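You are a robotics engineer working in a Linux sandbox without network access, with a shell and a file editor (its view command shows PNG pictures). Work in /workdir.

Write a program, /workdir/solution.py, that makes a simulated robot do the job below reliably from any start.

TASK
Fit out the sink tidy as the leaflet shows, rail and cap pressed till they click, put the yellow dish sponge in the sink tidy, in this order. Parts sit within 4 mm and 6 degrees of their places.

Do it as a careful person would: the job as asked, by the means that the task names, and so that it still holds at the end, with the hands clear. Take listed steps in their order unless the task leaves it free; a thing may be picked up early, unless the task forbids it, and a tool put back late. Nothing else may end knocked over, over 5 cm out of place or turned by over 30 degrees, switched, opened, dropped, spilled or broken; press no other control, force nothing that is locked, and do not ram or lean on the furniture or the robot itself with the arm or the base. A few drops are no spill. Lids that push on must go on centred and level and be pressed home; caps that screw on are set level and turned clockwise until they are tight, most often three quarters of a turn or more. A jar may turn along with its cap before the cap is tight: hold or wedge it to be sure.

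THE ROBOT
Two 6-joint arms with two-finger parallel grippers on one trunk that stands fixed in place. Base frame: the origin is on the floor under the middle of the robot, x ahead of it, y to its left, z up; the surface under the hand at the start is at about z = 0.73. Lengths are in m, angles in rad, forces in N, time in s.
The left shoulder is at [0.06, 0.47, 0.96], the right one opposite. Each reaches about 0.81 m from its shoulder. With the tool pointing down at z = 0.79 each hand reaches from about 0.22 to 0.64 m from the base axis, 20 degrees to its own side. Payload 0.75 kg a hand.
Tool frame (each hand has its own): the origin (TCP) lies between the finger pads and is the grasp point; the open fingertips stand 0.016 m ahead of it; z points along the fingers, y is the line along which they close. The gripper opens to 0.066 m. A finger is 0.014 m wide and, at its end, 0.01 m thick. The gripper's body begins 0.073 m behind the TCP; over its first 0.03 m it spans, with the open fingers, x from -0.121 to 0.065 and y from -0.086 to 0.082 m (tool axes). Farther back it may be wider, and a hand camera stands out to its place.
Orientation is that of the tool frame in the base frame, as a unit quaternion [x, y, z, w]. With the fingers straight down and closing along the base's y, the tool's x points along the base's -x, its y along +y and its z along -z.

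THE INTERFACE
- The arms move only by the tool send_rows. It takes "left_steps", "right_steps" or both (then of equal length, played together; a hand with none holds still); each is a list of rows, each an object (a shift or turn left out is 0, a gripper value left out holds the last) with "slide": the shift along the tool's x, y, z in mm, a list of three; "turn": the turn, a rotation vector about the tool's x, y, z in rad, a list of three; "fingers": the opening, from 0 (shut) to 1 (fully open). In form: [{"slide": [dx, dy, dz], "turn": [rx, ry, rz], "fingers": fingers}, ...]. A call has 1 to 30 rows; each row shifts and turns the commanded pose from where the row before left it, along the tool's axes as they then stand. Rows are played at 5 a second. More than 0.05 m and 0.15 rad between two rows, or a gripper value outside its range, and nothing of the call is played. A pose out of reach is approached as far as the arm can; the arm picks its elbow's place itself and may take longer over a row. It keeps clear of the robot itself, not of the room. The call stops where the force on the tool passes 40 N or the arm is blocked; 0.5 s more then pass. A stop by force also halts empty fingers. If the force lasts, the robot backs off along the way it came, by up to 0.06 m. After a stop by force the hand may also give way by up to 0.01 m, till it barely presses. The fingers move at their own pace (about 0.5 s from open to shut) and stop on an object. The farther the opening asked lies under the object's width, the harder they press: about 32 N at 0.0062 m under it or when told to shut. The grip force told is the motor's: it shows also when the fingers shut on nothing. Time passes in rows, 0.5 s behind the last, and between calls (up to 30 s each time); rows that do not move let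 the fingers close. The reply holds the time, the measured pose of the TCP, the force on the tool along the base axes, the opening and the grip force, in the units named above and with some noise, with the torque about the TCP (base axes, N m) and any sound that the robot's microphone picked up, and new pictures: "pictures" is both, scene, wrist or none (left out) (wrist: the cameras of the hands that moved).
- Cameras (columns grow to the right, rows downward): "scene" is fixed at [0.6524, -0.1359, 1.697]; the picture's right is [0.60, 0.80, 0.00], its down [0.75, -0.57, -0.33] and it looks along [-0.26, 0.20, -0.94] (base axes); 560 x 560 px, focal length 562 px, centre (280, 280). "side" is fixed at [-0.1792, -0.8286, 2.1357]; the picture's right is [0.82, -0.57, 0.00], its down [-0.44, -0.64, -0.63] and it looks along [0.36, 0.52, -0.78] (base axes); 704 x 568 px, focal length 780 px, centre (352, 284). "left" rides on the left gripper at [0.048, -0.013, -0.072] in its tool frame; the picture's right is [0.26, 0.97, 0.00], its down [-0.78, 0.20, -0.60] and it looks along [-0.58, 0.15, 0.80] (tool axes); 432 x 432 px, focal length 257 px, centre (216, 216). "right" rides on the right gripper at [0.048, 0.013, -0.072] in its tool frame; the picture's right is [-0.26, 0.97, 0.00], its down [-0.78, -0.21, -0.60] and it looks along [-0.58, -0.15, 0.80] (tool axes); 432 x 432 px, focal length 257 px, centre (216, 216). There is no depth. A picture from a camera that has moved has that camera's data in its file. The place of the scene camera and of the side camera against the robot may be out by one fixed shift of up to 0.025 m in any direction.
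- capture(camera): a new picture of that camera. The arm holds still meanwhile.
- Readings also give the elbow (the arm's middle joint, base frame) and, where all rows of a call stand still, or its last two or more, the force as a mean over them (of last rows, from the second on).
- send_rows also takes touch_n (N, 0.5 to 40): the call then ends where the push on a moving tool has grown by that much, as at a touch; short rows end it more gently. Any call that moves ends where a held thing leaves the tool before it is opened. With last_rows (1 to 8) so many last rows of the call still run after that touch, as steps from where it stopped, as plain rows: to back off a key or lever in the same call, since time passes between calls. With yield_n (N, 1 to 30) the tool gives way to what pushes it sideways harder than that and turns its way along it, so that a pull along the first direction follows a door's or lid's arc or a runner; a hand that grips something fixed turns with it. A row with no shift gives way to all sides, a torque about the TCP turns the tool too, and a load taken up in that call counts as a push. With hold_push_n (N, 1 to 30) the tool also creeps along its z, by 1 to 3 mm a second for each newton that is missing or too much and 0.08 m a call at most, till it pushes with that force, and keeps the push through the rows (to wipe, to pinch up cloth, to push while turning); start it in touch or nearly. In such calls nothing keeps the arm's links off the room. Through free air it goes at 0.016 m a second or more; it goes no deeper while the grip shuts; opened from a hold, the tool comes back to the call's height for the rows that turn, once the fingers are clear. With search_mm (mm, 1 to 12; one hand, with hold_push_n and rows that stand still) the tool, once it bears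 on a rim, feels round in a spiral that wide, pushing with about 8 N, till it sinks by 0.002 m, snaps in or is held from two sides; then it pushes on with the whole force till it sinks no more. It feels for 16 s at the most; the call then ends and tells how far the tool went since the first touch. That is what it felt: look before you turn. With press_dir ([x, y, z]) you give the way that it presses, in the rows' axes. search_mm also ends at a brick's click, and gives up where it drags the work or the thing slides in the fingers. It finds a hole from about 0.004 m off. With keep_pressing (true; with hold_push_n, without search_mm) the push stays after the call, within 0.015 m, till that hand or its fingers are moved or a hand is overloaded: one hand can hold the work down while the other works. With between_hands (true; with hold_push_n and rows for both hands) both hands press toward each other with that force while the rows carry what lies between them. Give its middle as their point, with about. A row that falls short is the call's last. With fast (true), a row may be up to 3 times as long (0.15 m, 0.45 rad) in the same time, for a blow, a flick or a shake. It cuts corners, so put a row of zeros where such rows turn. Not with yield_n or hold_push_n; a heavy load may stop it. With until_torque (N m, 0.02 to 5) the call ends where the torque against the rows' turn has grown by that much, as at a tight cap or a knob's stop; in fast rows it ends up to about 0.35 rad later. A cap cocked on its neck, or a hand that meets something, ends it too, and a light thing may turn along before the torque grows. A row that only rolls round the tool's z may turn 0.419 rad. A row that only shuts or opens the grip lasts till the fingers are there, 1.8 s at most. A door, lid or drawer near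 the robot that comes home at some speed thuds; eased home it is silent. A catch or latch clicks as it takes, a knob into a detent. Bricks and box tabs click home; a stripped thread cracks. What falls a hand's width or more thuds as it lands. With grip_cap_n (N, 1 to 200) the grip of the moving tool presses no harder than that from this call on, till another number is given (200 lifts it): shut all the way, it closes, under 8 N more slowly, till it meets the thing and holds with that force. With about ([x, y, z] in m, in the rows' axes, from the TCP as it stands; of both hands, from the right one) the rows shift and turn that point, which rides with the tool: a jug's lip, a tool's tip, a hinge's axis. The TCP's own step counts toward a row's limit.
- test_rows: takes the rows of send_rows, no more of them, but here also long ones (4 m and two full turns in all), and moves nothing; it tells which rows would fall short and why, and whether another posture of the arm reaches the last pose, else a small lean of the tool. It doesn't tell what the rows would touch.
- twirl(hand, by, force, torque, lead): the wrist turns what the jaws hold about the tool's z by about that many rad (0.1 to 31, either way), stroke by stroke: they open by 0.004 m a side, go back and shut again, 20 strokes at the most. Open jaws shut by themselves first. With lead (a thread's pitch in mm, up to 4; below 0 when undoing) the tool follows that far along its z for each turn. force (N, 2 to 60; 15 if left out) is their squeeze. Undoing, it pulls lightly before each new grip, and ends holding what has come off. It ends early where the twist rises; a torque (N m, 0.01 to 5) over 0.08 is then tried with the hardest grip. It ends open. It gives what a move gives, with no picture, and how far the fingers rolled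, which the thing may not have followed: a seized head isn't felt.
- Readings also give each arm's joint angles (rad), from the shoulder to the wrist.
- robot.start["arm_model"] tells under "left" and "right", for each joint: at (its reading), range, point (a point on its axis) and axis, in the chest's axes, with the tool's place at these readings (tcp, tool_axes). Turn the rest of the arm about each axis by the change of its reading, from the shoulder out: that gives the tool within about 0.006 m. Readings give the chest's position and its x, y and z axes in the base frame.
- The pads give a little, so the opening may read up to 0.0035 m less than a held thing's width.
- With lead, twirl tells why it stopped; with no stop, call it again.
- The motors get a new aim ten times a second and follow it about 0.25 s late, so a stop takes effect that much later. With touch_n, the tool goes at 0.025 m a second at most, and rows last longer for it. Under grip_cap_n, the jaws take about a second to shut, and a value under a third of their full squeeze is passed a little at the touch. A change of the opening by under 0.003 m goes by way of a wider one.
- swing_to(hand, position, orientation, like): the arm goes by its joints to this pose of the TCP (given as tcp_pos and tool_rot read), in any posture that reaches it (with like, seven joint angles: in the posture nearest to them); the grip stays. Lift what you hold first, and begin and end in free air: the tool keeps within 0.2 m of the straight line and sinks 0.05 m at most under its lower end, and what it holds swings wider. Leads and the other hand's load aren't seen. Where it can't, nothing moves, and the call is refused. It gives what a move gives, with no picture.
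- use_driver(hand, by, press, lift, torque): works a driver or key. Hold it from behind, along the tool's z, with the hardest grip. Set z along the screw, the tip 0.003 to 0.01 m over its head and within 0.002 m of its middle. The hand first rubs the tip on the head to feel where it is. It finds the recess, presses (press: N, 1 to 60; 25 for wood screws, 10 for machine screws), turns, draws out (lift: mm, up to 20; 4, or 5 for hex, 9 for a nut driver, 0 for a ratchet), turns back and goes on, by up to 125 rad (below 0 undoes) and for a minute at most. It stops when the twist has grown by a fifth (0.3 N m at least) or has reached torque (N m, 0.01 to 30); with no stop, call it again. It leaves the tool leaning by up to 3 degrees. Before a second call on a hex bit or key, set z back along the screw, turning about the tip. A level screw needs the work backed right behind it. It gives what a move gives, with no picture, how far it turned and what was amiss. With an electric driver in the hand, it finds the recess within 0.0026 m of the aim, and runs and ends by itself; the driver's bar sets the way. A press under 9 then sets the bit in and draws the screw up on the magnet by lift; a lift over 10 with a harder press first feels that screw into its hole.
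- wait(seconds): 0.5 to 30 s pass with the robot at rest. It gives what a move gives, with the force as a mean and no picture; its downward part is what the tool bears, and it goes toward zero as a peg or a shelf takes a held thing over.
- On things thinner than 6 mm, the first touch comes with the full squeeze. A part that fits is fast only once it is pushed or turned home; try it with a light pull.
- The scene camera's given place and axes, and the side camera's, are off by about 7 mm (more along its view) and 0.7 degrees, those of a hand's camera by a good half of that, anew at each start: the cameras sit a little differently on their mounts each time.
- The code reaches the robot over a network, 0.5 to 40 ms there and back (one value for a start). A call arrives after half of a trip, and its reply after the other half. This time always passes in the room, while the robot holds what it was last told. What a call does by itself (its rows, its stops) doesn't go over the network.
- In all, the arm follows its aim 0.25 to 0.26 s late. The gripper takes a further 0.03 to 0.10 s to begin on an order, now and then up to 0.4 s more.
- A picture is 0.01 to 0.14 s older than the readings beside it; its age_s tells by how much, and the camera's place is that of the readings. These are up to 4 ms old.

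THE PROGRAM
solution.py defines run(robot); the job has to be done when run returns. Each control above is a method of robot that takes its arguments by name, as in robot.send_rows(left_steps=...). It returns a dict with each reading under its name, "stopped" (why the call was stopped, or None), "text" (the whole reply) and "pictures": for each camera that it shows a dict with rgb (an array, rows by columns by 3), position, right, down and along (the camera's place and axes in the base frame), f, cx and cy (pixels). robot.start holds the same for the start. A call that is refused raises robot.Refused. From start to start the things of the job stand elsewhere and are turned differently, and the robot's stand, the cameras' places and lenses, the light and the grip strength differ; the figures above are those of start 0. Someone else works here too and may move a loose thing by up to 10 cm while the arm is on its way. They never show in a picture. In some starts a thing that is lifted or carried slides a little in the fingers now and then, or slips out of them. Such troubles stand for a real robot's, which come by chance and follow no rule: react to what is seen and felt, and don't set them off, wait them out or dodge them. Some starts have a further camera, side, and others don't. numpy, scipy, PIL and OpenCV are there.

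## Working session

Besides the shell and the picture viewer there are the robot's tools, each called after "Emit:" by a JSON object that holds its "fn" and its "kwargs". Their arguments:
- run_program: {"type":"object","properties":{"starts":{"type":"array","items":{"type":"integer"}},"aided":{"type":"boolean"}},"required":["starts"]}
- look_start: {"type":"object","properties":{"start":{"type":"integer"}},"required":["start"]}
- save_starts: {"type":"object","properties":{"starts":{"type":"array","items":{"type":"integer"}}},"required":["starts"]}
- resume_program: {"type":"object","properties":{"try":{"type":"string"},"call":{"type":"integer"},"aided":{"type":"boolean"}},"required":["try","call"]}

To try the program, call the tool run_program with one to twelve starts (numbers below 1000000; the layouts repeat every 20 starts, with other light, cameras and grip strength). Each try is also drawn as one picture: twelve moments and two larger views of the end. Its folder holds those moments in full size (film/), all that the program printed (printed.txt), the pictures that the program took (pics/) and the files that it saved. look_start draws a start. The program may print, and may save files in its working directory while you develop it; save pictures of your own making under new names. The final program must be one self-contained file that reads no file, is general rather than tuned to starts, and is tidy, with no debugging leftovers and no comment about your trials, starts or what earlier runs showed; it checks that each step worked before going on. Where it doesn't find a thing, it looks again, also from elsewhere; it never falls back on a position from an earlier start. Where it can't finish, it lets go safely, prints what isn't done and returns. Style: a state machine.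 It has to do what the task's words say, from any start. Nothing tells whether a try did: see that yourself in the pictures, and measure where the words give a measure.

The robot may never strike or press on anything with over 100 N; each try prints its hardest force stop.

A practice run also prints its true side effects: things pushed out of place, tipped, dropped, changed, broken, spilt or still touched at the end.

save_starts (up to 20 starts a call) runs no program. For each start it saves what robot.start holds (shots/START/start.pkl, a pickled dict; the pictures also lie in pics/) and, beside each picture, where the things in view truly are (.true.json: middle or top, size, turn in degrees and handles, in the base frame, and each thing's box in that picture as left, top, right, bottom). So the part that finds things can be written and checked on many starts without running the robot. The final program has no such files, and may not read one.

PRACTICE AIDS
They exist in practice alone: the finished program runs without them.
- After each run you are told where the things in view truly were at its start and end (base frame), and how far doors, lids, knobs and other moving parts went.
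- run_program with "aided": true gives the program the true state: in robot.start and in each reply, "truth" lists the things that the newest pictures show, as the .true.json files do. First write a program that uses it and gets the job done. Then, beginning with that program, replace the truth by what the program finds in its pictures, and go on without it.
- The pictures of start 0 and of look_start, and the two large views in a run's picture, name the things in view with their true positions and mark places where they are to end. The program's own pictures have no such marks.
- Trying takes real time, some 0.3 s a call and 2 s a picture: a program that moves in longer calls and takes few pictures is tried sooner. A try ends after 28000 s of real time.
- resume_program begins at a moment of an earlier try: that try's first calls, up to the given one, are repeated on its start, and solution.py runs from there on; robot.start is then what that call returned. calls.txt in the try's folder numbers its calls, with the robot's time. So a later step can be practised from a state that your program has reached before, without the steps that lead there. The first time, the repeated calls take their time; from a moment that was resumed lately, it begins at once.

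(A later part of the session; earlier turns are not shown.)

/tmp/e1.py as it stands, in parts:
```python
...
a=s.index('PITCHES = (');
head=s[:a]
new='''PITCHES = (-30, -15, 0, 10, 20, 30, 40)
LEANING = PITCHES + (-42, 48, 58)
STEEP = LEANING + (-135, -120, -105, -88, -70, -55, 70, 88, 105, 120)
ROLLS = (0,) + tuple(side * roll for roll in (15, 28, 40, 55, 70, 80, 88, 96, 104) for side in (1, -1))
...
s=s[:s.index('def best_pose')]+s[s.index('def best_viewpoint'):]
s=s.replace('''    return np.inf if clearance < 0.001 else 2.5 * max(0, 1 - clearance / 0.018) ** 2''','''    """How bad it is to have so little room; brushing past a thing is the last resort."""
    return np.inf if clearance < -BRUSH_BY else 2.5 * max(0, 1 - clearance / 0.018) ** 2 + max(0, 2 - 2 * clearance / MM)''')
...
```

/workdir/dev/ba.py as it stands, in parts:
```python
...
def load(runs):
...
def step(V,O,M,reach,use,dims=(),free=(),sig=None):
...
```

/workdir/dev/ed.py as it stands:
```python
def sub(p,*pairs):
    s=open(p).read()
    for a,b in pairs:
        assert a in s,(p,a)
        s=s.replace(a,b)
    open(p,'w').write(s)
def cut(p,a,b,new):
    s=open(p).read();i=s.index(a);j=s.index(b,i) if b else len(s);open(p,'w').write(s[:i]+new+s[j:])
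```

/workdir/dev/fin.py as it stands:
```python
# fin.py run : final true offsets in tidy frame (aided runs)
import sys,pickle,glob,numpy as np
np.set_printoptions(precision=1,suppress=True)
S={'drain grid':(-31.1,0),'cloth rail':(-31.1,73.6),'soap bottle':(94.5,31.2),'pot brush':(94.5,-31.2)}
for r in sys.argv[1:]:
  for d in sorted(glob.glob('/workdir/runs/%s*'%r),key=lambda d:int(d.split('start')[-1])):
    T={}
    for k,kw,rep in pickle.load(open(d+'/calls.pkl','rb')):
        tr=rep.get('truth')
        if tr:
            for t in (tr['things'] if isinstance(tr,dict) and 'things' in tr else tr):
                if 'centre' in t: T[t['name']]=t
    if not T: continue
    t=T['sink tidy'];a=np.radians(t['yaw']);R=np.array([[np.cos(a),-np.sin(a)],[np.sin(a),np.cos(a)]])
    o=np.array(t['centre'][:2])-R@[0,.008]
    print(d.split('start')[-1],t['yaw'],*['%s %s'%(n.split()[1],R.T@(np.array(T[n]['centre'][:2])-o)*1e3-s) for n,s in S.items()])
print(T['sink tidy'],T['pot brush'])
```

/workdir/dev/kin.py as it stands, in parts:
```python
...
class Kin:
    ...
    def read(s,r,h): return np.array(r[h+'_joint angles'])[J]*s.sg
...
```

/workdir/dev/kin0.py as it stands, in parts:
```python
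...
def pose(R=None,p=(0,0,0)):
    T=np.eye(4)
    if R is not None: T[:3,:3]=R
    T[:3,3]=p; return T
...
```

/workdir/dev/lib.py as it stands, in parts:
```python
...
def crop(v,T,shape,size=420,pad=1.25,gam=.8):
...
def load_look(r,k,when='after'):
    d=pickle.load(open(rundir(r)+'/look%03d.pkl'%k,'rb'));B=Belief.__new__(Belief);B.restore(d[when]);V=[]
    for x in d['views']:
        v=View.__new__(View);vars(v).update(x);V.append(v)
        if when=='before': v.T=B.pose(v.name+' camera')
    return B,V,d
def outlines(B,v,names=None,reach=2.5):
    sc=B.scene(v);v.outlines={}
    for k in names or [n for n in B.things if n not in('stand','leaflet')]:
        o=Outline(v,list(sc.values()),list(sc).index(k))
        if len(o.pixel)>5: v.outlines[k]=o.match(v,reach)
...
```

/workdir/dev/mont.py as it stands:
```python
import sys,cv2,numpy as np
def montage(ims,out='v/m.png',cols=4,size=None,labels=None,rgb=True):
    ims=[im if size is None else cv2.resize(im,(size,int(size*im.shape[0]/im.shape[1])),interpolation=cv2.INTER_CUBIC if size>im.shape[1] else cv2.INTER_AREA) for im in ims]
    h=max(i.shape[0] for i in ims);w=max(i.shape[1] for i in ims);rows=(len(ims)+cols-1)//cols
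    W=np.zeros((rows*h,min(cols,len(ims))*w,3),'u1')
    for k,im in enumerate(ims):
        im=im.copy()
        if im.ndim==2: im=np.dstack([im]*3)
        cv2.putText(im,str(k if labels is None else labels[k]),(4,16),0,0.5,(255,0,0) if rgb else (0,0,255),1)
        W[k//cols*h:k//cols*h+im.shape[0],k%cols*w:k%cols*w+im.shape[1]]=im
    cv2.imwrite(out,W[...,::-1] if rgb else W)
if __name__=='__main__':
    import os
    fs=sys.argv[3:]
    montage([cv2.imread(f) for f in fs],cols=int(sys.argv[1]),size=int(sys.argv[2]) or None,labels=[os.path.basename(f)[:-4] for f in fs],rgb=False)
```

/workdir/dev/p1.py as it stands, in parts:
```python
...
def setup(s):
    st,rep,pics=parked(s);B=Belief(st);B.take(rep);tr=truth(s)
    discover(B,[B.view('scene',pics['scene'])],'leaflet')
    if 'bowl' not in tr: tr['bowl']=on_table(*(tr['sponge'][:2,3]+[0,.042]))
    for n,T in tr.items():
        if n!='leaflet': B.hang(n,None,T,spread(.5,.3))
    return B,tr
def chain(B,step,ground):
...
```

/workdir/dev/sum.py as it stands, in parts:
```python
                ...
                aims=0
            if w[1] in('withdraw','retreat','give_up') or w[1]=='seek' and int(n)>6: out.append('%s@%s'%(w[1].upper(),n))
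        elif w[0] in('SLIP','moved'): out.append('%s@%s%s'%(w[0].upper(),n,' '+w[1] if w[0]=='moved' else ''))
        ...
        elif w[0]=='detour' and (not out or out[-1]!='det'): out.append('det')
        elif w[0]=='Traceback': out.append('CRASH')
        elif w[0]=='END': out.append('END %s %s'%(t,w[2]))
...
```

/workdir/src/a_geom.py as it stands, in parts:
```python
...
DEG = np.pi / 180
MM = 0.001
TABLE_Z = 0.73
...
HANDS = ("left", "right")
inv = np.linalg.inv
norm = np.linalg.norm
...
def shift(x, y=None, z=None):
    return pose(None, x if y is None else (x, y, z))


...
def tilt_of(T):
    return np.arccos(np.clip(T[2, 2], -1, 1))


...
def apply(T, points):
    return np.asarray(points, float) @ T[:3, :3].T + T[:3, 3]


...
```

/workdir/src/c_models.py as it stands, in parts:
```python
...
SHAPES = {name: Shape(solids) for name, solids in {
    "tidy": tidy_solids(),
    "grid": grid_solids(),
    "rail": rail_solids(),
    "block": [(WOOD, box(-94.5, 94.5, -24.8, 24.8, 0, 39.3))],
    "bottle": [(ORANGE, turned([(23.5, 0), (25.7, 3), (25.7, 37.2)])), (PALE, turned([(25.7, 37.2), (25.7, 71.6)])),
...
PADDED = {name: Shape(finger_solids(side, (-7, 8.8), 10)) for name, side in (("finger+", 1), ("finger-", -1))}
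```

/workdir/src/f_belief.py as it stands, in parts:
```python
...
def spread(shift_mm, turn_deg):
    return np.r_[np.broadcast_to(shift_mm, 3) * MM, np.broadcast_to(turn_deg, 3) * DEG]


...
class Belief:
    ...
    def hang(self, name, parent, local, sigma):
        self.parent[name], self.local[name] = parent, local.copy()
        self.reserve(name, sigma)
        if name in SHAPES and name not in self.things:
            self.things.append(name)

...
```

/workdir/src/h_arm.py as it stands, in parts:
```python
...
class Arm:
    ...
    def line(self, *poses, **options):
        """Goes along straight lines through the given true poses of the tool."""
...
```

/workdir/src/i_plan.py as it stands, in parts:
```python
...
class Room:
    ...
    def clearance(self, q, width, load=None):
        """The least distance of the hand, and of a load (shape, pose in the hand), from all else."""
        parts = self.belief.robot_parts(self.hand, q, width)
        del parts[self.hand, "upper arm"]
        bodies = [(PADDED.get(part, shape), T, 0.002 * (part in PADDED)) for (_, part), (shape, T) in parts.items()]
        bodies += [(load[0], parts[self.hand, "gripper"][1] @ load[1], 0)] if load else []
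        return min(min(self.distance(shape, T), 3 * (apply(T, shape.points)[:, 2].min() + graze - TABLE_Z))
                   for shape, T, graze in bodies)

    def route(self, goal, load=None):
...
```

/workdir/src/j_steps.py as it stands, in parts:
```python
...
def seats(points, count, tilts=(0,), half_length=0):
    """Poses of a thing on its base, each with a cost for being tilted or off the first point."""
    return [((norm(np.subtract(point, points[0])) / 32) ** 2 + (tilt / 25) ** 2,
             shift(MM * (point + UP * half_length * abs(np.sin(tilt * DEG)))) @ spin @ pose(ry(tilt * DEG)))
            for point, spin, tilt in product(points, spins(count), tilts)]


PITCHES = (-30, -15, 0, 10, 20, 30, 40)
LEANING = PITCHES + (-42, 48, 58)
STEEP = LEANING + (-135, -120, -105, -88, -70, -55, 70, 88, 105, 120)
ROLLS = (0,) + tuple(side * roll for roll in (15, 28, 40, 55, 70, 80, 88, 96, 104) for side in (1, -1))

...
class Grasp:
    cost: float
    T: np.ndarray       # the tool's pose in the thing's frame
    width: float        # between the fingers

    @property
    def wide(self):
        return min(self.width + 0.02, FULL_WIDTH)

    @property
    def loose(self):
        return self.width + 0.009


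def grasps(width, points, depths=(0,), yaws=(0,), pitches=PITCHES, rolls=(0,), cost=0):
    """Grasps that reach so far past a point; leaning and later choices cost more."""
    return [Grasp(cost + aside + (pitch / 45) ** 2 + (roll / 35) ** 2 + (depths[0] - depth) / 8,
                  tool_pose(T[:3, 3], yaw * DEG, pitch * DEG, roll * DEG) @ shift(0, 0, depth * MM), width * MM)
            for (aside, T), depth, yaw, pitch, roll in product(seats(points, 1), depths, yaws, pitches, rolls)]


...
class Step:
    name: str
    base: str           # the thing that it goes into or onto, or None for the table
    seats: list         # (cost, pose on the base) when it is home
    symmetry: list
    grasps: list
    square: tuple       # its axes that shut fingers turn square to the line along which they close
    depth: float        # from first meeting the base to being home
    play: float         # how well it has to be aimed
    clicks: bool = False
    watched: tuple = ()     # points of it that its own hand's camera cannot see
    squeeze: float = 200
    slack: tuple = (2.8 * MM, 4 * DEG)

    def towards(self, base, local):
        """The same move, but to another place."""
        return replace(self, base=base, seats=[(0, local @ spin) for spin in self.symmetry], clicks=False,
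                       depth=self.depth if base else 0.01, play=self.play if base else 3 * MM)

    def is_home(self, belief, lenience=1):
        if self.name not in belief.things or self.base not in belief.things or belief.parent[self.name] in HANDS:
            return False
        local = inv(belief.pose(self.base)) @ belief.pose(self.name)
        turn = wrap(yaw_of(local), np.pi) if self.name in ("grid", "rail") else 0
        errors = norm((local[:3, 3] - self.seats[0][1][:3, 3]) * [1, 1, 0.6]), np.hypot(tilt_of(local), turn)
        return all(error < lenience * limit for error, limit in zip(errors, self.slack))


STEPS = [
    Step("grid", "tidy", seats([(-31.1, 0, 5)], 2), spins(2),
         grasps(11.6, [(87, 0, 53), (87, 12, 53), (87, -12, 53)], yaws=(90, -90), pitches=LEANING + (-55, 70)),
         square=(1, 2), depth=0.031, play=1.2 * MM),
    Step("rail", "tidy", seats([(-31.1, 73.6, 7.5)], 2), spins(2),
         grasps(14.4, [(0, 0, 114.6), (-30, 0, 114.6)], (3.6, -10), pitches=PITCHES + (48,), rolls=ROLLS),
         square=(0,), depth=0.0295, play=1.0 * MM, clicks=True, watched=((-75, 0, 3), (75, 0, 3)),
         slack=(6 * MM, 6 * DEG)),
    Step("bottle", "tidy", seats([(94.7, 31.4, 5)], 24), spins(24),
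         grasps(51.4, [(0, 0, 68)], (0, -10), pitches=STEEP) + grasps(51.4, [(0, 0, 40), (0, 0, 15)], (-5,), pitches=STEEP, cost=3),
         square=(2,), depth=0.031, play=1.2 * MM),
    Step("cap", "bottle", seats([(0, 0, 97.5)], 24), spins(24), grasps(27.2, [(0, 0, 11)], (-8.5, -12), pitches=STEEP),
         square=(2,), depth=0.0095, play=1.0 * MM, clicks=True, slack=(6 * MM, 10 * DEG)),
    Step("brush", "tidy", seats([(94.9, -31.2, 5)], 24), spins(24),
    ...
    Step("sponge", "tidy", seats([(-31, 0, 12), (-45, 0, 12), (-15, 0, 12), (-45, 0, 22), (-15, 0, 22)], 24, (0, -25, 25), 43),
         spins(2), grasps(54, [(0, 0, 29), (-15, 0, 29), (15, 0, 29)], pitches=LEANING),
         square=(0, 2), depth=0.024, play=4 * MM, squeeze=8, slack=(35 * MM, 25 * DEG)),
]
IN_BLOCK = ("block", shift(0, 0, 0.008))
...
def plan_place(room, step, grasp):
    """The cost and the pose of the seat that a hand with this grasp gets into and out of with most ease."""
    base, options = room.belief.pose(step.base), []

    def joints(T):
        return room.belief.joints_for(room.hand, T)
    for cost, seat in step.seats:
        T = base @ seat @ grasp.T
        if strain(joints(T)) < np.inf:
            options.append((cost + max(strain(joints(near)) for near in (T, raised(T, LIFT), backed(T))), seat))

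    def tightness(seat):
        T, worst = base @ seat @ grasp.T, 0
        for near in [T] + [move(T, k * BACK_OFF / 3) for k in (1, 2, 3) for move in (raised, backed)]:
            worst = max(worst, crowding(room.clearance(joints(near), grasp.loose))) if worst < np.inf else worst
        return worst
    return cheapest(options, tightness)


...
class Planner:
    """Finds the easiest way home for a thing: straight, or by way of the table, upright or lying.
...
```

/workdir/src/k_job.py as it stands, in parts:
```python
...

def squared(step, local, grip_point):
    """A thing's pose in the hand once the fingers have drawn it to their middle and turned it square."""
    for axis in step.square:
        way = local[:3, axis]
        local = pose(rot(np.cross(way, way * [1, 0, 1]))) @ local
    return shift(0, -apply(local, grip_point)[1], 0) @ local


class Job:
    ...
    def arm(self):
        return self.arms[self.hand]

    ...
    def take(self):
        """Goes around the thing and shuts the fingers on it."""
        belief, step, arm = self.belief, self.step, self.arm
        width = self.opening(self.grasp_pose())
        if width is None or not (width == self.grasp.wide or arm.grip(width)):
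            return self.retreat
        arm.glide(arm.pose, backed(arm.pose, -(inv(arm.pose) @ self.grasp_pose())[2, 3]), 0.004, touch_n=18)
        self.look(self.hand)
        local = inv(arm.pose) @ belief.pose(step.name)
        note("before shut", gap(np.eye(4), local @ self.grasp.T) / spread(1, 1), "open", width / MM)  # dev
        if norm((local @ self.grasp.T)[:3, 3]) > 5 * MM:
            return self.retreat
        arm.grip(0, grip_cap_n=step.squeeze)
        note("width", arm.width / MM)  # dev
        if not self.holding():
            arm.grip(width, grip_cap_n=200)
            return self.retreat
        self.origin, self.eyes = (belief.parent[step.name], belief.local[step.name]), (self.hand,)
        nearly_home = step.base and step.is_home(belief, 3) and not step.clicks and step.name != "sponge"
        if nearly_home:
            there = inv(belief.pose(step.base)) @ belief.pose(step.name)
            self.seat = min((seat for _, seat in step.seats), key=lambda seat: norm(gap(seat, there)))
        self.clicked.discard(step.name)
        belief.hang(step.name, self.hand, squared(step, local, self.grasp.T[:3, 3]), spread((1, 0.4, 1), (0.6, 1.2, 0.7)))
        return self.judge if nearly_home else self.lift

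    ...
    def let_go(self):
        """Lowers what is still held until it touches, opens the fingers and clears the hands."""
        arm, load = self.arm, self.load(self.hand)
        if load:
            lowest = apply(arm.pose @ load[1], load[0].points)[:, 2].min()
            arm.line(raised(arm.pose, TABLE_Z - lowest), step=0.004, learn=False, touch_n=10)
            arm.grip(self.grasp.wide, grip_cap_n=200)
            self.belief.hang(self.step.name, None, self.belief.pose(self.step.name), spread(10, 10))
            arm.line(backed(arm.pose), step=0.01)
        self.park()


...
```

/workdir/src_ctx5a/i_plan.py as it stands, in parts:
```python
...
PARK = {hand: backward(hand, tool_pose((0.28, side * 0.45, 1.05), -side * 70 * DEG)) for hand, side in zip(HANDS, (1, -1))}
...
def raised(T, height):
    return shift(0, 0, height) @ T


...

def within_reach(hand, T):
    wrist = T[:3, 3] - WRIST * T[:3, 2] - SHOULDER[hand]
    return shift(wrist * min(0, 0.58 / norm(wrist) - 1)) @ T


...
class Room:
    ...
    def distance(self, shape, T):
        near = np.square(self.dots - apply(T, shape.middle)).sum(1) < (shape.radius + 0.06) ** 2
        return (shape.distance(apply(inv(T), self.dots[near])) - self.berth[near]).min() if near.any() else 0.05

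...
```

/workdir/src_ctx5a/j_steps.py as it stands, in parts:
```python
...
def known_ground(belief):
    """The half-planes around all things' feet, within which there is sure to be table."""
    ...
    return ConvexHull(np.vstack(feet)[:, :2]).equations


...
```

```bash
cd /workdir && sed -i "s/elif w\[0\]=='Traceback'/elif w[0]=='ABANDON': out.append('ABANDON')\n        elif w[0]=='Traceback'/; s/ or w\[1\]=='seek' and int(n)>6//" dev/sum.py && python3 dev/sum.py 023 | sed 's/SLIP@/S/g;s/RETREAT@/R/g;s/WITHDRAW@/W/g'; ./py dev/fin.py 023 | cut -c1-110 | head -12
```

```text
40 | gri/l S62 1.1 | rai/r S154 0.4 | bot/r S256 1.2 | cap/r S358 det 4.5 0.7 | bru/r S537 det | bru/l 0.9 | spo/l S654 2.6 END 1288s 1819s
41 | gri/r S59 0.4 | rai/r S148 GIVE_UP@183 ABANDON | bot/r S208 1.0 | cap/r S297 F8 0.6 | bru/r S394 det 1.6 1.6 | spo/l S540 19.5 END 950s 1363s
42 | gri/l MOVED@48 grid R48 S79 1.4 | rai/r S173 1.3 | bot/r S275 1.4 | cap/r S366 F8 0.4 | bru/r S463 det 0.7 0.6 | spo/l S592 2.6 END 1067s 1473s
43 | gri/r S59 1.0 | rai/r S173 GIVE_UP@208 ABANDON | bot/r S240 2.6 | cap/r S334 | bot/r | cap/r F8 0.3 | bot/r 2.2 | bru/r S476 det 1.6 0.8 | spo/l S631 20.3 END 1127s 1522s
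44 | gri/l S58 0.8 | rai/r S147 GIVE_UP@182 ABANDON | bot/r S208 det | bot/l 6.8 1.0 | cap/r S341 0.7 | bru/r S426 det 0.6 0.7 | spo/l S564 3.1 END 1025s 1567s
45 | gri/l S61 0.8 | rai/r S156 GIVE_UP@191 ABANDON | bot/r S219 1.1 | cap/r MOVED@309 cap S375 F8 0.5 | bru/r S476 det 3.8 S561 det 1.5 0.7 | spo/l S698 3.7 END 1244s 1646s
46 | gri/r S59 0.7 | rai/r S182 GIVE_UP@217 ABANDON | bot/r S243 1.4 | cap/r S336 0.2 | bru/r S421 det 1.0 1.2 | spo/l S578 10.8 END 1028s 1450s
47 | gri/l S55 0.9 | rai/r S152 GIVE_UP@187 ABANDON | bot/r S215 det 4.4 det 2.9 1.6 | cap/r S398 det 3.0 1.4 | bru/r S544 det 3.7 det 1.1 2.5 | spo/l S720 1.0 END 1277s 1833s
48 | gri/r S65 0.5 | rai/r S154 0.5 | bot/r S263 1.6 | cap/r S358 R389 MOVED@393 cap 0.7 | bru/r S474 det 9.9 det 2.4 0.6 | spo/l S654 GIVE_UP@703 ABANDON END 1174s 1674s
49 | gri/r S55 0.5 | rai/r S146 0.6 | bot/r S250 MOVED@257 cap 1.4 | cap/r S353 0.4 | bru/r S440 1.1 | spo/l S523 29.2 END 932s 1363s
51 | gri/r S58 0.7 | rai/r S151 1.5 | bot/r S250 det 2.8 1.7 | cap/r S401 F8 0.7 | bru/r S504 det 2.0 det 1.6 W662 W697 1.6 | spo/l S754 det | spo/r det | spo/l GIVE_UP@898 ABANDON END 1574s 1969s
53 | gri/l S59 1.2 | rai/r S145 GIVE_UP@180 ABANDON | bot/r S208 det 2.1 | bot/l 1.8 | cap/r S351 0.2 | bru/r S449 det 4.1 det 1.1 1.3 | spo/l S666 3.8 END 1212s 1774s
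40 -88.0 grid [-1.2  0.1] rail [ 0.4 -0.5] bottle [-1.6 -0.4] brush [ 0.2 -1.1]
41 -86.0 grid [0.5 0.1] rail [-53.8 211. ] bottle [0.4 0.2] brush [0.  0.5]
42 -94.0 grid [0.5 0.8] rail [ 0.5 -0.6] bottle [ 1.1 -0.5] brush [ 0.6 -1.3]
43 -88.0 grid [-0.3 -1.9] rail [-77.8 -31.8] bottle [0.4 1.5] brush [1.2 0.8]
44 -92.0 grid [0.3 0.9] rail [80.1 77.2] bottle [ 0.8 -0.9] brush [-1.1 -0.6]
45 -101.0 grid [ 1.2 -0.9] rail [ 33.  113.1] bottle [-0.2  0.2] brush [ 1.  -1.3]
46 -87.0 grid [ 0.6 -0.4] rail [169.4 127.4] bottle [-2.1  1. ] brush [-0.4  0.2]
47 -88.0 grid [0.8 0.1] rail [274.9 297.1] bottle [-1.5  2.6] brush [0.3 2.9]
48 -79.0 grid [-0.2 -1.2] rail [ 0.9 -0.7] bottle [ 0.5 -0.9] brush [ 0.6 -0.7]
49 -90.0 grid [0.1 0. ] rail [ 0.1 -0.6] bottle [-1.5 -0.2] brush [1.5 1.2]
51 76.0 grid [ 0.3 -0.7] rail [ 0.3 -0.1] bottle [-0.1 -0.7] brush [-1.6 -2.6]
53 -89.0 grid [-1.   0.6] rail [-102.2  146.8] bottle [ 2.9 -0.9] brush [ 0.8 -1.5]
```

```bash
cd /workdir && cat > dev/falls.py <<'E'
# falls.py run [name]: each inspect look, cropped, with the believed and true centre
exec(open("/workdir/dev/lib.py").read())
TRUE={'grid':'drain grid','rail':'cloth rail','bottle':'soap bottle','cap':'soap cap','brush':'pot brush'}
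ims=[];lab=[]
for d in sorted(glob.glob('/workdir/runs/%s*'%sys.argv[1]),key=lambda d:int(d.split('start')[-1])):
    cur=None;seen=set();C=pickle.load(open(d+'/calls.pkl','rb'))
    for l in open(d+'/log.txt'):
        w=l.split()
        if len(w)>5 and w[2]=='STATE': cur=w[3:5]
        if len(w)>2 and w[2].startswith('look#') and cur[0]=='inspect' and cur[1] not in seen and cur[1] in sys.argv[2]:
            n=cur[1];seen.add(n);k=int(w[2][5:]);B,V,x=load_look(d.split('/')[-1],k)
            tr=[t for c in C[:int(w[0])] for t in (c[2].get('truth') or []) if isinstance(t,dict) and t['name']==TRUE.get(n) and 'centre' in t]
            if not tr: tr=[t for c in C[:int(w[0])] if isinstance(c[2].get('truth'),dict) for t in c[2]['truth']['things'] if t['name']==TRUE.get(n) and 'centre' in t]
            print(d[-2:],n,k,n in B.things,np.round(apply(B.pose(n),SHAPES[n].middle)*1e3),'%.0f'%(tilt_of(B.pose(n))/DEG),tr and (tr[-1]['centre'],tr[-1]['tilt']))
            v=V[int(os.environ.get('CAM',0))];outlines(B,v,[n] if n in B.things else ['tidy']);ims.append(crop(v,B.pose(n),SHAPES[n],300,float(os.environ.get('PAD',1.7))));lab.append('%s %s %d'%(d[-2:],n,k))
montage(ims,cols=6,labels=lab,size=260)
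E
./py dev/falls.py 023 rail,sponge
```

```text
40 rail 29 True [ 512. -188.  799.] 0 ([0.515, -0.19, 0.799], 0)
40 sponge 116 True [457. 319. 749.] 2 []
41 rail 29 True [656. -34. 752.] 105 ([0.653, -0.034, 0.761], 116)
41 sponge 101 True [449. 152. 750.] 1 []
42 rail 32 True [ 512. -191.  799.] 0 ([0.512, -0.187, 0.799], 0)
42 sponge 107 True [405. 319. 749.] 2 []
43 rail 30 True [432. -16. 755.] 109 ([0.43, -0.016, 0.755], 109)
43 sponge 112 True [413. 147. 753.] 1 []
44 rail 28 True [517.  -4. 735.] 87 ([0.524, -0.005, 0.736], 88)
44 sponge 108 True [448. 311. 751.] 1 []
45 rail 28 True [608.  71. 736.] 88 ([0.613, 0.071, 0.736], 88)
45 sponge 128 True [488. 375. 751.] 0 []
46 rail 32 True [ 616. -179.  753.] 106 ([0.615, -0.182, 0.759], 113)
46 sponge 105 True [512. 207. 749.] 1 []
47 rail 30 True [ 691. -190.  735.] 88 ([0.697, -0.187, 0.736], 88)
47 sponge 137 True [383. 301. 751.] 3 []
48 rail 29 True [ 568. -163.  737.] 88 ([0.574, -0.161, 0.736], 88)
48 sponge 119 True [422.  99. 754.] 20 []
49 rail 27 True [ 574. -280.  799.] 0 ([0.571, -0.279, 0.799], 0)
49 sponge 97 True [412. 143. 751.] 4 []
51 rail 28 True [ 556. -251.  799.] 0 ([0.56, -0.25, 0.799], 0)
51 sponge 131 True [394.  87. 780.] 25 []
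53 rail 29 True [519. 137. 758.] 112 ([0.518, 0.135, 0.759], 113)
53 sponge 124 True [342. 258. 750.] 2 []
```

View /workdir/v/m.png

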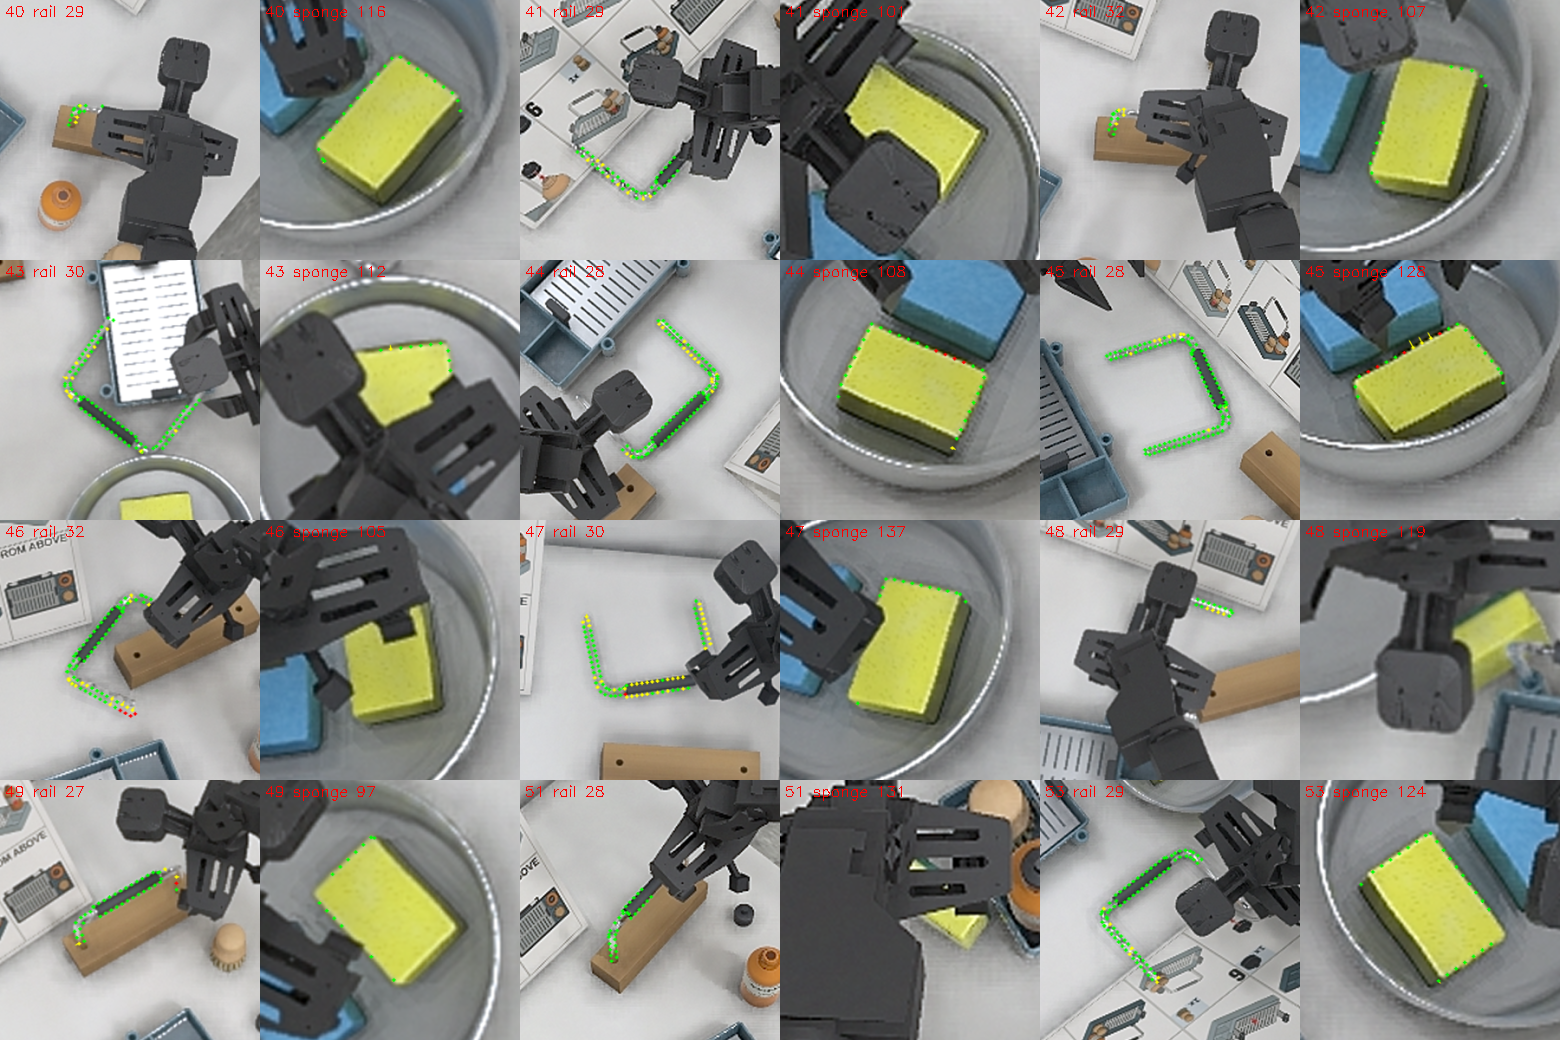

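```bash
cd /workdir && cat > dev/p5.py <<'E'
exec(open("/workdir/dev/p1.py").read().split("def one")[0])
def one(s):
    B,tr=setup(s);B.hang('grid','tidy',STEPS[0].seats[0][1],spread(1,1));step=STEPS[1];P=Planner(B,step,known_ground(B));out=[]
    for place,tag in ((step,'tidy'),(step.towards(*IN_BLOCK),'block')):
        for roll in (55,70,80,88):
            gs=[g for g in step.grasps if abs(abs(np.arctan2(g.T[1,2],-g.T[2,2]))/DEG-roll)<1 and g.T[0,2]*0==0 and abs((inv(g.T)@[0,0,.1146,1])[2]-.01)<.002 and norm((inv(g.T)@[0,0,.1146,1])[:2])<.002]
            c=min((P.ease(h,place,g)[0],h[0]) for g in gs for h in HANDS);out.append('%4.1f%s'%c)
        out.append('|')
    print(s,*out,flush=True)
if __name__=='__main__': Pool(2).map(one,range(20),1)
E
./py dev/p5.py | sort -n
```

```text
0  0.1l  0.2l  0.3l  infl |  1.0r  0.8r  1.3r  infl |
1  0.1r  0.2r  0.4r  infl |  0.2r  0.6r  2.0r  infl |
2  0.1l  0.2l  0.8l  infl |  0.2r  0.7r  0.4r 13.3r |
3  0.1r  0.2r  0.3r  infl |  0.2r  0.6r  0.8r  1.9r |
4  0.1l  0.2l  0.5l  infl |  0.2r  0.7r  0.9r  2.1r |
5  0.1l  0.2l  1.1l  6.3l |  0.4r  infl  infl  infl |
6  0.1l  0.3r  0.9r  infl |  0.2r  0.8r  0.7r  2.3r |
7  0.1l  0.6l  1.0l  infl |  0.4r 13.0r 12.2r  7.5r |
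8  0.1r  0.2r  0.9r  infl |  0.2r  0.5r  0.4r  0.7r |
9  0.1r  0.2r  0.4r  infl |  0.2r  0.2r  0.6r  1.5r |
10  0.1r  0.5r  0.9r  infl |  0.2r  1.1r  1.0r  2.4r |
11  0.1r  0.1r  0.2r  1.0r |  0.2r  0.3r  0.5r  1.5r |
12  0.2r  0.3r  0.7r  infl |  0.2r  0.5r  0.6r 12.5r |
13  0.1l  1.1l 13.7l  infl |  0.2r  0.6r  0.4r  1.9r |
14  0.1r  1.2r  infl  infl |  0.2r  0.4r  2.2r  2.6r |
15  0.1r  0.3r  1.2r  infl |  0.2r  0.4r  0.2r  0.8r |
16  0.1r  0.2r  0.7r  infl |  0.1r  0.2r  0.6r  1.8r |
17  0.1r  0.3l  1.6l  infl |  0.2r  0.2r  0.6r  1.8r |
18  0.1l  0.7l  2.5l  infl |  0.1r  0.2r  0.6r  infl |
19  0.1r  1.2r  5.3r  infl |  0.2r  0.6r  9.3r 12.0r |
```

```bash
cd /workdir && python3 - <<'E'
exec(open('dev/ed.py').read())
sub('src/j_steps.py',('''    width: float        # between the fingers
''','''    width: float        # between the fingers
    square: tuple       # the thing's axes that shut fingers turn square to the line along which they close
    firm: bool          # good enough to seat the thing, not only to lay it down elsewhere
'''),
('pitches=PITCHES, rolls=(0,), cost=0):','pitches=PITCHES, rolls=(0,), cost=0, square=(2,), firm=True):'),
('''@ shift(0, 0, depth * MM), width * MM)''','''@ shift(0, 0, depth * MM), width * MM, square, firm)'''),
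('''    square: tuple       # its axes that shut fingers turn square to the line along which they close
''',''),
('''pitches=LEANING + (-55, 70)),
         square=(1, 2), depth''','''pitches=LEANING + (-55, 70), square=(1, 2)),
         depth'''),
('''(3.6, -10), pitches=PITCHES + (48,), rolls=ROLLS),
         square=(0,), depth''','''(3.6, -10, -12.5), pitches=PITCHES + (48,), rolls=ROLLS, square=(0,))
         + grasps(7.4, [(75, 0, 70), (75, 0, 40)], (-9, -12), (90, -90), ACROSS, (0, 15, -15, 30, -30), firm=False),
         depth'''),
('''cost=3),
         square=(2,), depth''','''cost=3),
         depth'''),
('''pitches=STEEP),
         square=(2,), depth''','''pitches=STEEP),
         depth'''),
('''pitches=LEANING),
         square=(0, 2), depth''','''pitches=LEANING, square=(0, 2)),
         depth'''),
('''ROLLS = (0,) + tuple(side * roll for roll in (15, 28, 40, 55, 70, 80, 88, 96, 104) for side in (1, -1))''',
'''ACROSS = tuple(side * pitch for pitch in (45, 60, 75, 90, 105, 120, 135) for side in (1, -1))
ROLLS = (0,) + tuple(side * roll for roll in (15, 28, 40, 55, 68, 78, 88, 100, 115, 130) for side in (1, -1))'''),
('''    for cost, seat in step.seats:
        T = base''','''    for cost, seat in step.seats if grasp.firm or not step.base else ():
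        T = base'''))
sub('src/k_job.py',('''def squared(step, local, grip_point):''','''def squared(grasp, local):'''),('for axis in step.square','for axis in grasp.square'),
('apply(local, grip_point)[1]','(local @ grasp.T)[1, 3]'),('squared(step, local, self.grasp.T[:3, 3])','squared(self.grasp, local)'))
sub('src/i_plan.py',('''        bodies = [(PADDED.get(part, shape), T, 0.002 * (part in PADDED)) for (_, part), (shape, T) in parts.items()]
        bodies += [(load[0], parts[self.hand, "gripper"][1] @ load[1], 0)] if load else []
        return min(min(self.distance(shape, T), 3 * (apply(T, shape.points)[:, 2].min() + graze - TABLE_Z))
                   for shape, T, graze in bodies)
''','''        if load:
            parts[self.hand, "load"] = load[0], parts[self.hand, "gripper"][1] @ load[1]
        return min(min(self.distance(PADDED.get(part, shape), T), 3 * (lowest(shape, T) - TABLE_Z + 0.001 * (part in PADDED)))
                   for (_, part), (shape, T) in parts.items())
'''),
('''def within_reach''','''def lowest(shape, T):
    return apply(T, shape.points)[:, 2].min()


def within_reach'''))
sub('src/k_job.py',('''            lowest = apply(arm.pose @ load[1], load[0].points)[:, 2].min()
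            arm.line(raised(arm.pose, TABLE_Z - lowest), step''','''            arm.line(raised(arm.pose, TABLE_Z - lowest(load[0], arm.pose @ load[1])), step'''))
E
cat > dev/p6.py <<'E'
# p6.py name run:look ... : chains of moves from recorded beliefs
exec(open("/workdir/dev/p1.py").read().split("def one")[0])
def one(a):
    r,k=a.split(':');B,V,d=load_look(r,int(k));t=time.time();step=[s for s in STEPS if s.name==sys.argv[1]][0]
    for h in HANDS: B.joints[h]=PARK[h]
    print(a,chain(B,step,known_ground(B))[0],'%.0fs'%(time.time()-t),flush=True)
if __name__=='__main__': Pool(2).map(one,sys.argv[2:],1)
E
./py dev/p6.py rail 023_start41:29 023_start43:30 023_start44:28 023_start45:28 023_start46:32 023_start47:30 023_start48:29 023_start53:29
```

```text
023_start41:29 r61[17,-1]~r68[4,48] 22s
023_start43:30 NONE(0.43,-0.02) 22s
023_start45:28 NONE(0.61,0.07) 12s
023_start44:28 NONE(0.52,-0.00) 19s
023_start47:30 r69[2,20]>r25[44,50] 5s
023_start46:32 NONE(0.62,-0.18) 17s
023_start53:29 NONE(0.52,0.14) 8s
023_start48:29 r76[11,10]~r78[10,18] 27s
```

```bash
cd /workdir && ls && wc -l src/*.py && ls runs | tail -5 && cat build
```

```text
build
dev
leaf.py
lg
pics
py
runs
shots
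solution.py
src
src_ctx5a
src_ctx6a
src_ctx7a
start0
tab.py
v
   97 src/a_geom.py
   88 src/b_shape.py
   83 src/c_models.py
  163 src/d_view.py
   45 src/e_kin.py
  230 src/f_belief.py
  268 src/g_find.py
  122 src/h_arm.py
  143 src/i_plan.py
  194 src/j_steps.py
  449 src/k_job.py
 1882 total
023_start47
023_start48
023_start49
023_start51
023_start53
#!/usr/bin/env python3
import sys,glob,re
s='\n\n\n'.join(open(f).read().strip('\n') for f in sorted(glob.glob('/workdir/src/*.py')))+'\n'
if sys.argv[1]=='dev':
    s+=open('/workdir/dev/tail.py').read()
    for f in sys.argv[2:]: s+='\n'+open(f).read()
else: s=''.join(l for l in s.splitlines(True) if not l.rstrip().endswith('# dev'))
compile(s,'solution.py','exec')
open('/workdir/solution.py','w').write(s);print(len(s.splitlines()),'lines')
```

```bash
cd /workdir && cat src/i_plan.py
```

```text
# ---------------------------------------------------------------- planning

PARK = {hand: backward(hand, tool_pose((0.28, side * 0.45, 1.05), -side * 70 * DEG)) for hand, side in zip(HANDS, (1, -1))}
OTHER = dict(zip(HANDS, HANDS[::-1]))
BERTH = {"leaflet": 0.01, "bowl": 0.004, "stand": 0.012, "arm": 0.025}
BACK_OFF = 0.07
BRUSH_BY = 0.005


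def raised(T, height):
    return shift(0, 0, height) @ T


def backed(T, distance=BACK_OFF):
    return T @ shift(0, 0, -distance)


def lowest(shape, T):
    return apply(T, shape.points)[:, 2].min()


def within_reach(hand, T):
    wrist = T[:3, 3] - WRIST * T[:3, 2] - SHOULDER[hand]
    return shift(wrist * min(0, 0.58 / norm(wrist) - 1)) @ T


def strain(q):
    """How awkward a posture is; infinite if the arm cannot take it."""
    room = room_in_joints(q)
    if room < 0.03:
        return np.inf
    return 4 * max(0, 0.3 - room) + 2 * max(0, 1.0 - q[2]) ** 2 + 2 * max(0, 0.7 - q[4]) ** 2 + 0.1 * q[3] ** 2


def crowding(clearance):
    """How bad it is to have so little room; brushing past a thing is the last resort."""
    return np.inf if clearance < -BRUSH_BY else 2.5 * max(0, 1 - clearance / 0.018) ** 2 + max(0, 4 - clearance / MM)


def known_ground(belief):
    """The half-planes around all things' feet, within which there is sure to be table."""
    feet = [apply(belief.pose(name), SHAPES[name].points[SHAPES[name].points[:, 2] < 0.005]) for name in belief.things]
    return ConvexHull(np.vstack(feet)[:, :2]).equations


def overhang(ground, points):
    return (points[..., :2] @ ground[:, :2].T + ground[:, 2]).max()


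class Room:
    """What one hand must keep clear of, as points on the surfaces of things and of the other arm."""

    def __init__(self, belief, hand, without=()):
        self.belief, self.hand = belief, hand
        bodies = [(SHAPES[name], belief.pose(name), BERTH.get(name, 0)) for name in belief.things
                  if not belief.rides_on(name, (hand, *without))]
        bodies += [(shape, T, BERTH["arm"]) for shape, T in belief.robot_parts(OTHER[hand]).values()]
        self.dots = np.vstack([apply(T, shape.dots) for shape, T, _ in bodies])
        self.berth = np.concatenate([np.full(len(shape.dots), berth) for shape, _, berth in bodies])

    def distance(self, shape, T):
        near = np.square(self.dots - apply(T, shape.middle)).sum(1) < (shape.radius + 0.06) ** 2
        return (shape.distance(apply(inv(T), self.dots[near])) - self.berth[near]).min() if near.any() else 0.05

    def clearance(self, q, width, load=None):
        """The least distance of the hand, and of a load (shape, pose in the hand), from all else."""
        parts = self.belief.robot_parts(self.hand, q, width)
        del parts[self.hand, "upper arm"]
        if load:
            parts[self.hand, "load"] = load[0], parts[self.hand, "gripper"][1] @ load[1]
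        return min(min(self.distance(PADDED.get(part, shape), T), 3 * (lowest(shape, T) - TABLE_Z + 0.001 * (part in PADDED)))
                   for (_, part), (shape, T) in parts.items())

    def route(self, goal, load=None):
        """Joint angles that lead to the goal, as low over the things as leaves good room; None if there are none."""
        hand, start, width = self.hand, self.belief.joints[self.hand], self.belief.width[self.hand]
        first, last, ground = forward(hand, start), forward(hand, goal), known_ground(self.belief)
        ends = [(forward(hand, q)[:3, 3], 0.8 * self.clearance(q, width, load)) for q in (start, goal)]
        bends = [shift(rz(yaw) @ [0.09, 0, 0]) @ T for T in (first, last) for yaw in np.arange(8) * 45 * DEG]
        detours = [(0, []), (6, [forward(hand, PARK[hand])])]
        detours += [(0.6, [T]) for T in bends if load and overhang(ground, T[:3, 3]) < 0.02]

        def lifted(T, z):
            q = backward(hand, within_reach(hand, raised(T, max(0, z - T[2, 3]))))
            return tuple(np.clip(q, LOWEST_JOINTS, HIGHEST_JOINTS))

        @lru_cache(None)
        def lack(a, b):
            """By how much the hand falls short of good room between two postures."""
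            worst = 0
            for q in between(hand, np.array(a), np.array(b), 0.02):
                need = min(0.03, *(room + 0.2 * norm(forward(hand, q)[:3, 3] - end) for end, room in ends))
                worst = max(worst, need - self.clearance(q, width, load))
                if worst > 0.02:
                    return np.inf
            return worst

        def tightness(path):
            legs, worst = list(zip([tuple(start)] + path, path)), 0
            for leg in legs[-1:] + legs[:-1]:
                worst = max(worst, lack(*leg)) if worst < np.inf else worst
            return worst / 0.002
        options = [(cost + z / 0.05, [lifted(T, z) for T in (first, *detour, last)] + [tuple(goal)])
                   for cost, detour in detours for z in np.arange(min(first[2, 3], last[2, 3]), 1.12, 0.03)]
        path = cheapest(options, tightness)[1]
        if path and tightness(path) > 1.5: note("tight route", tightness(path) * 2)  # dev
        return path and np.array(path)


def cheapest(options, extra):
    """The least (cost, option) of options given as (first cost, option), with a dearer cost added where it matters."""
    best = (np.inf, None)
    for cost, option in sorted(options, key=lambda entry: entry[0]):
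        if cost >= best[0]:
            break
        cost += extra(option)
        if cost < best[0]:
            best = (cost, option)
    return best


def best_viewpoint(belief, hand, targets, shunned):
    """The cost and the joint angles for a close view of all target points, best not along the shunned way."""
    room, centre, options = Room(belief, hand), np.mean(targets, axis=0), []
    hiding = [(SHAPES[name], belief.pose(name)) for name in belief.things] + list(belief.robot_parts(OTHER[hand]).values())
    for yaw, slope, lean, distance in product(np.arange(-180, 180, 15) * DEG, np.array([25, 38, 52, 65]) * DEG,
                                              np.array([18, 38]) * DEG, (0.18, 0.23, 0.29, 0.36, 0.45)):
        way = rz(yaw) @ [np.cos(slope), 0, -np.sin(slope)]
        T = tool_pose(centre - distance * way, yaw, np.pi / 2 - slope - lean) @ shift(-belief.mount[hand][:3, 3])
        q = belief.joints_for(hand, T)
        options.append((0.5 * strain(q) + 5 * distance + 2 * abs(way @ shunned) ** 2, q))

    def hindrance(q):
        if room.clearance(q, FULL_WIDTH) < 0.025:
            return np.inf
        parts = belief.robot_parts(hand, q, FULL_WIDTH)
        camera = parts[hand, "gripper"][1] @ belief.mount[hand]
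        rays, local = targets - camera[:3, 3], apply(inv(camera), targets)
        hidden = abs(local[:, :2]).max(1) > 0.72 * local[:, 2]
        for shape, T in hiding + [parts[hand, "finger+"], parts[hand, "finger-"]]:
            hidden |= shape.cast(apply(inv(T), camera[:3, 3]), rays @ T[:3, :3])[0] < 1 - 0.015 / norm(rays, axis=1)
        return 4 * hidden.mean()
    return cheapest(options, hindrance)
```

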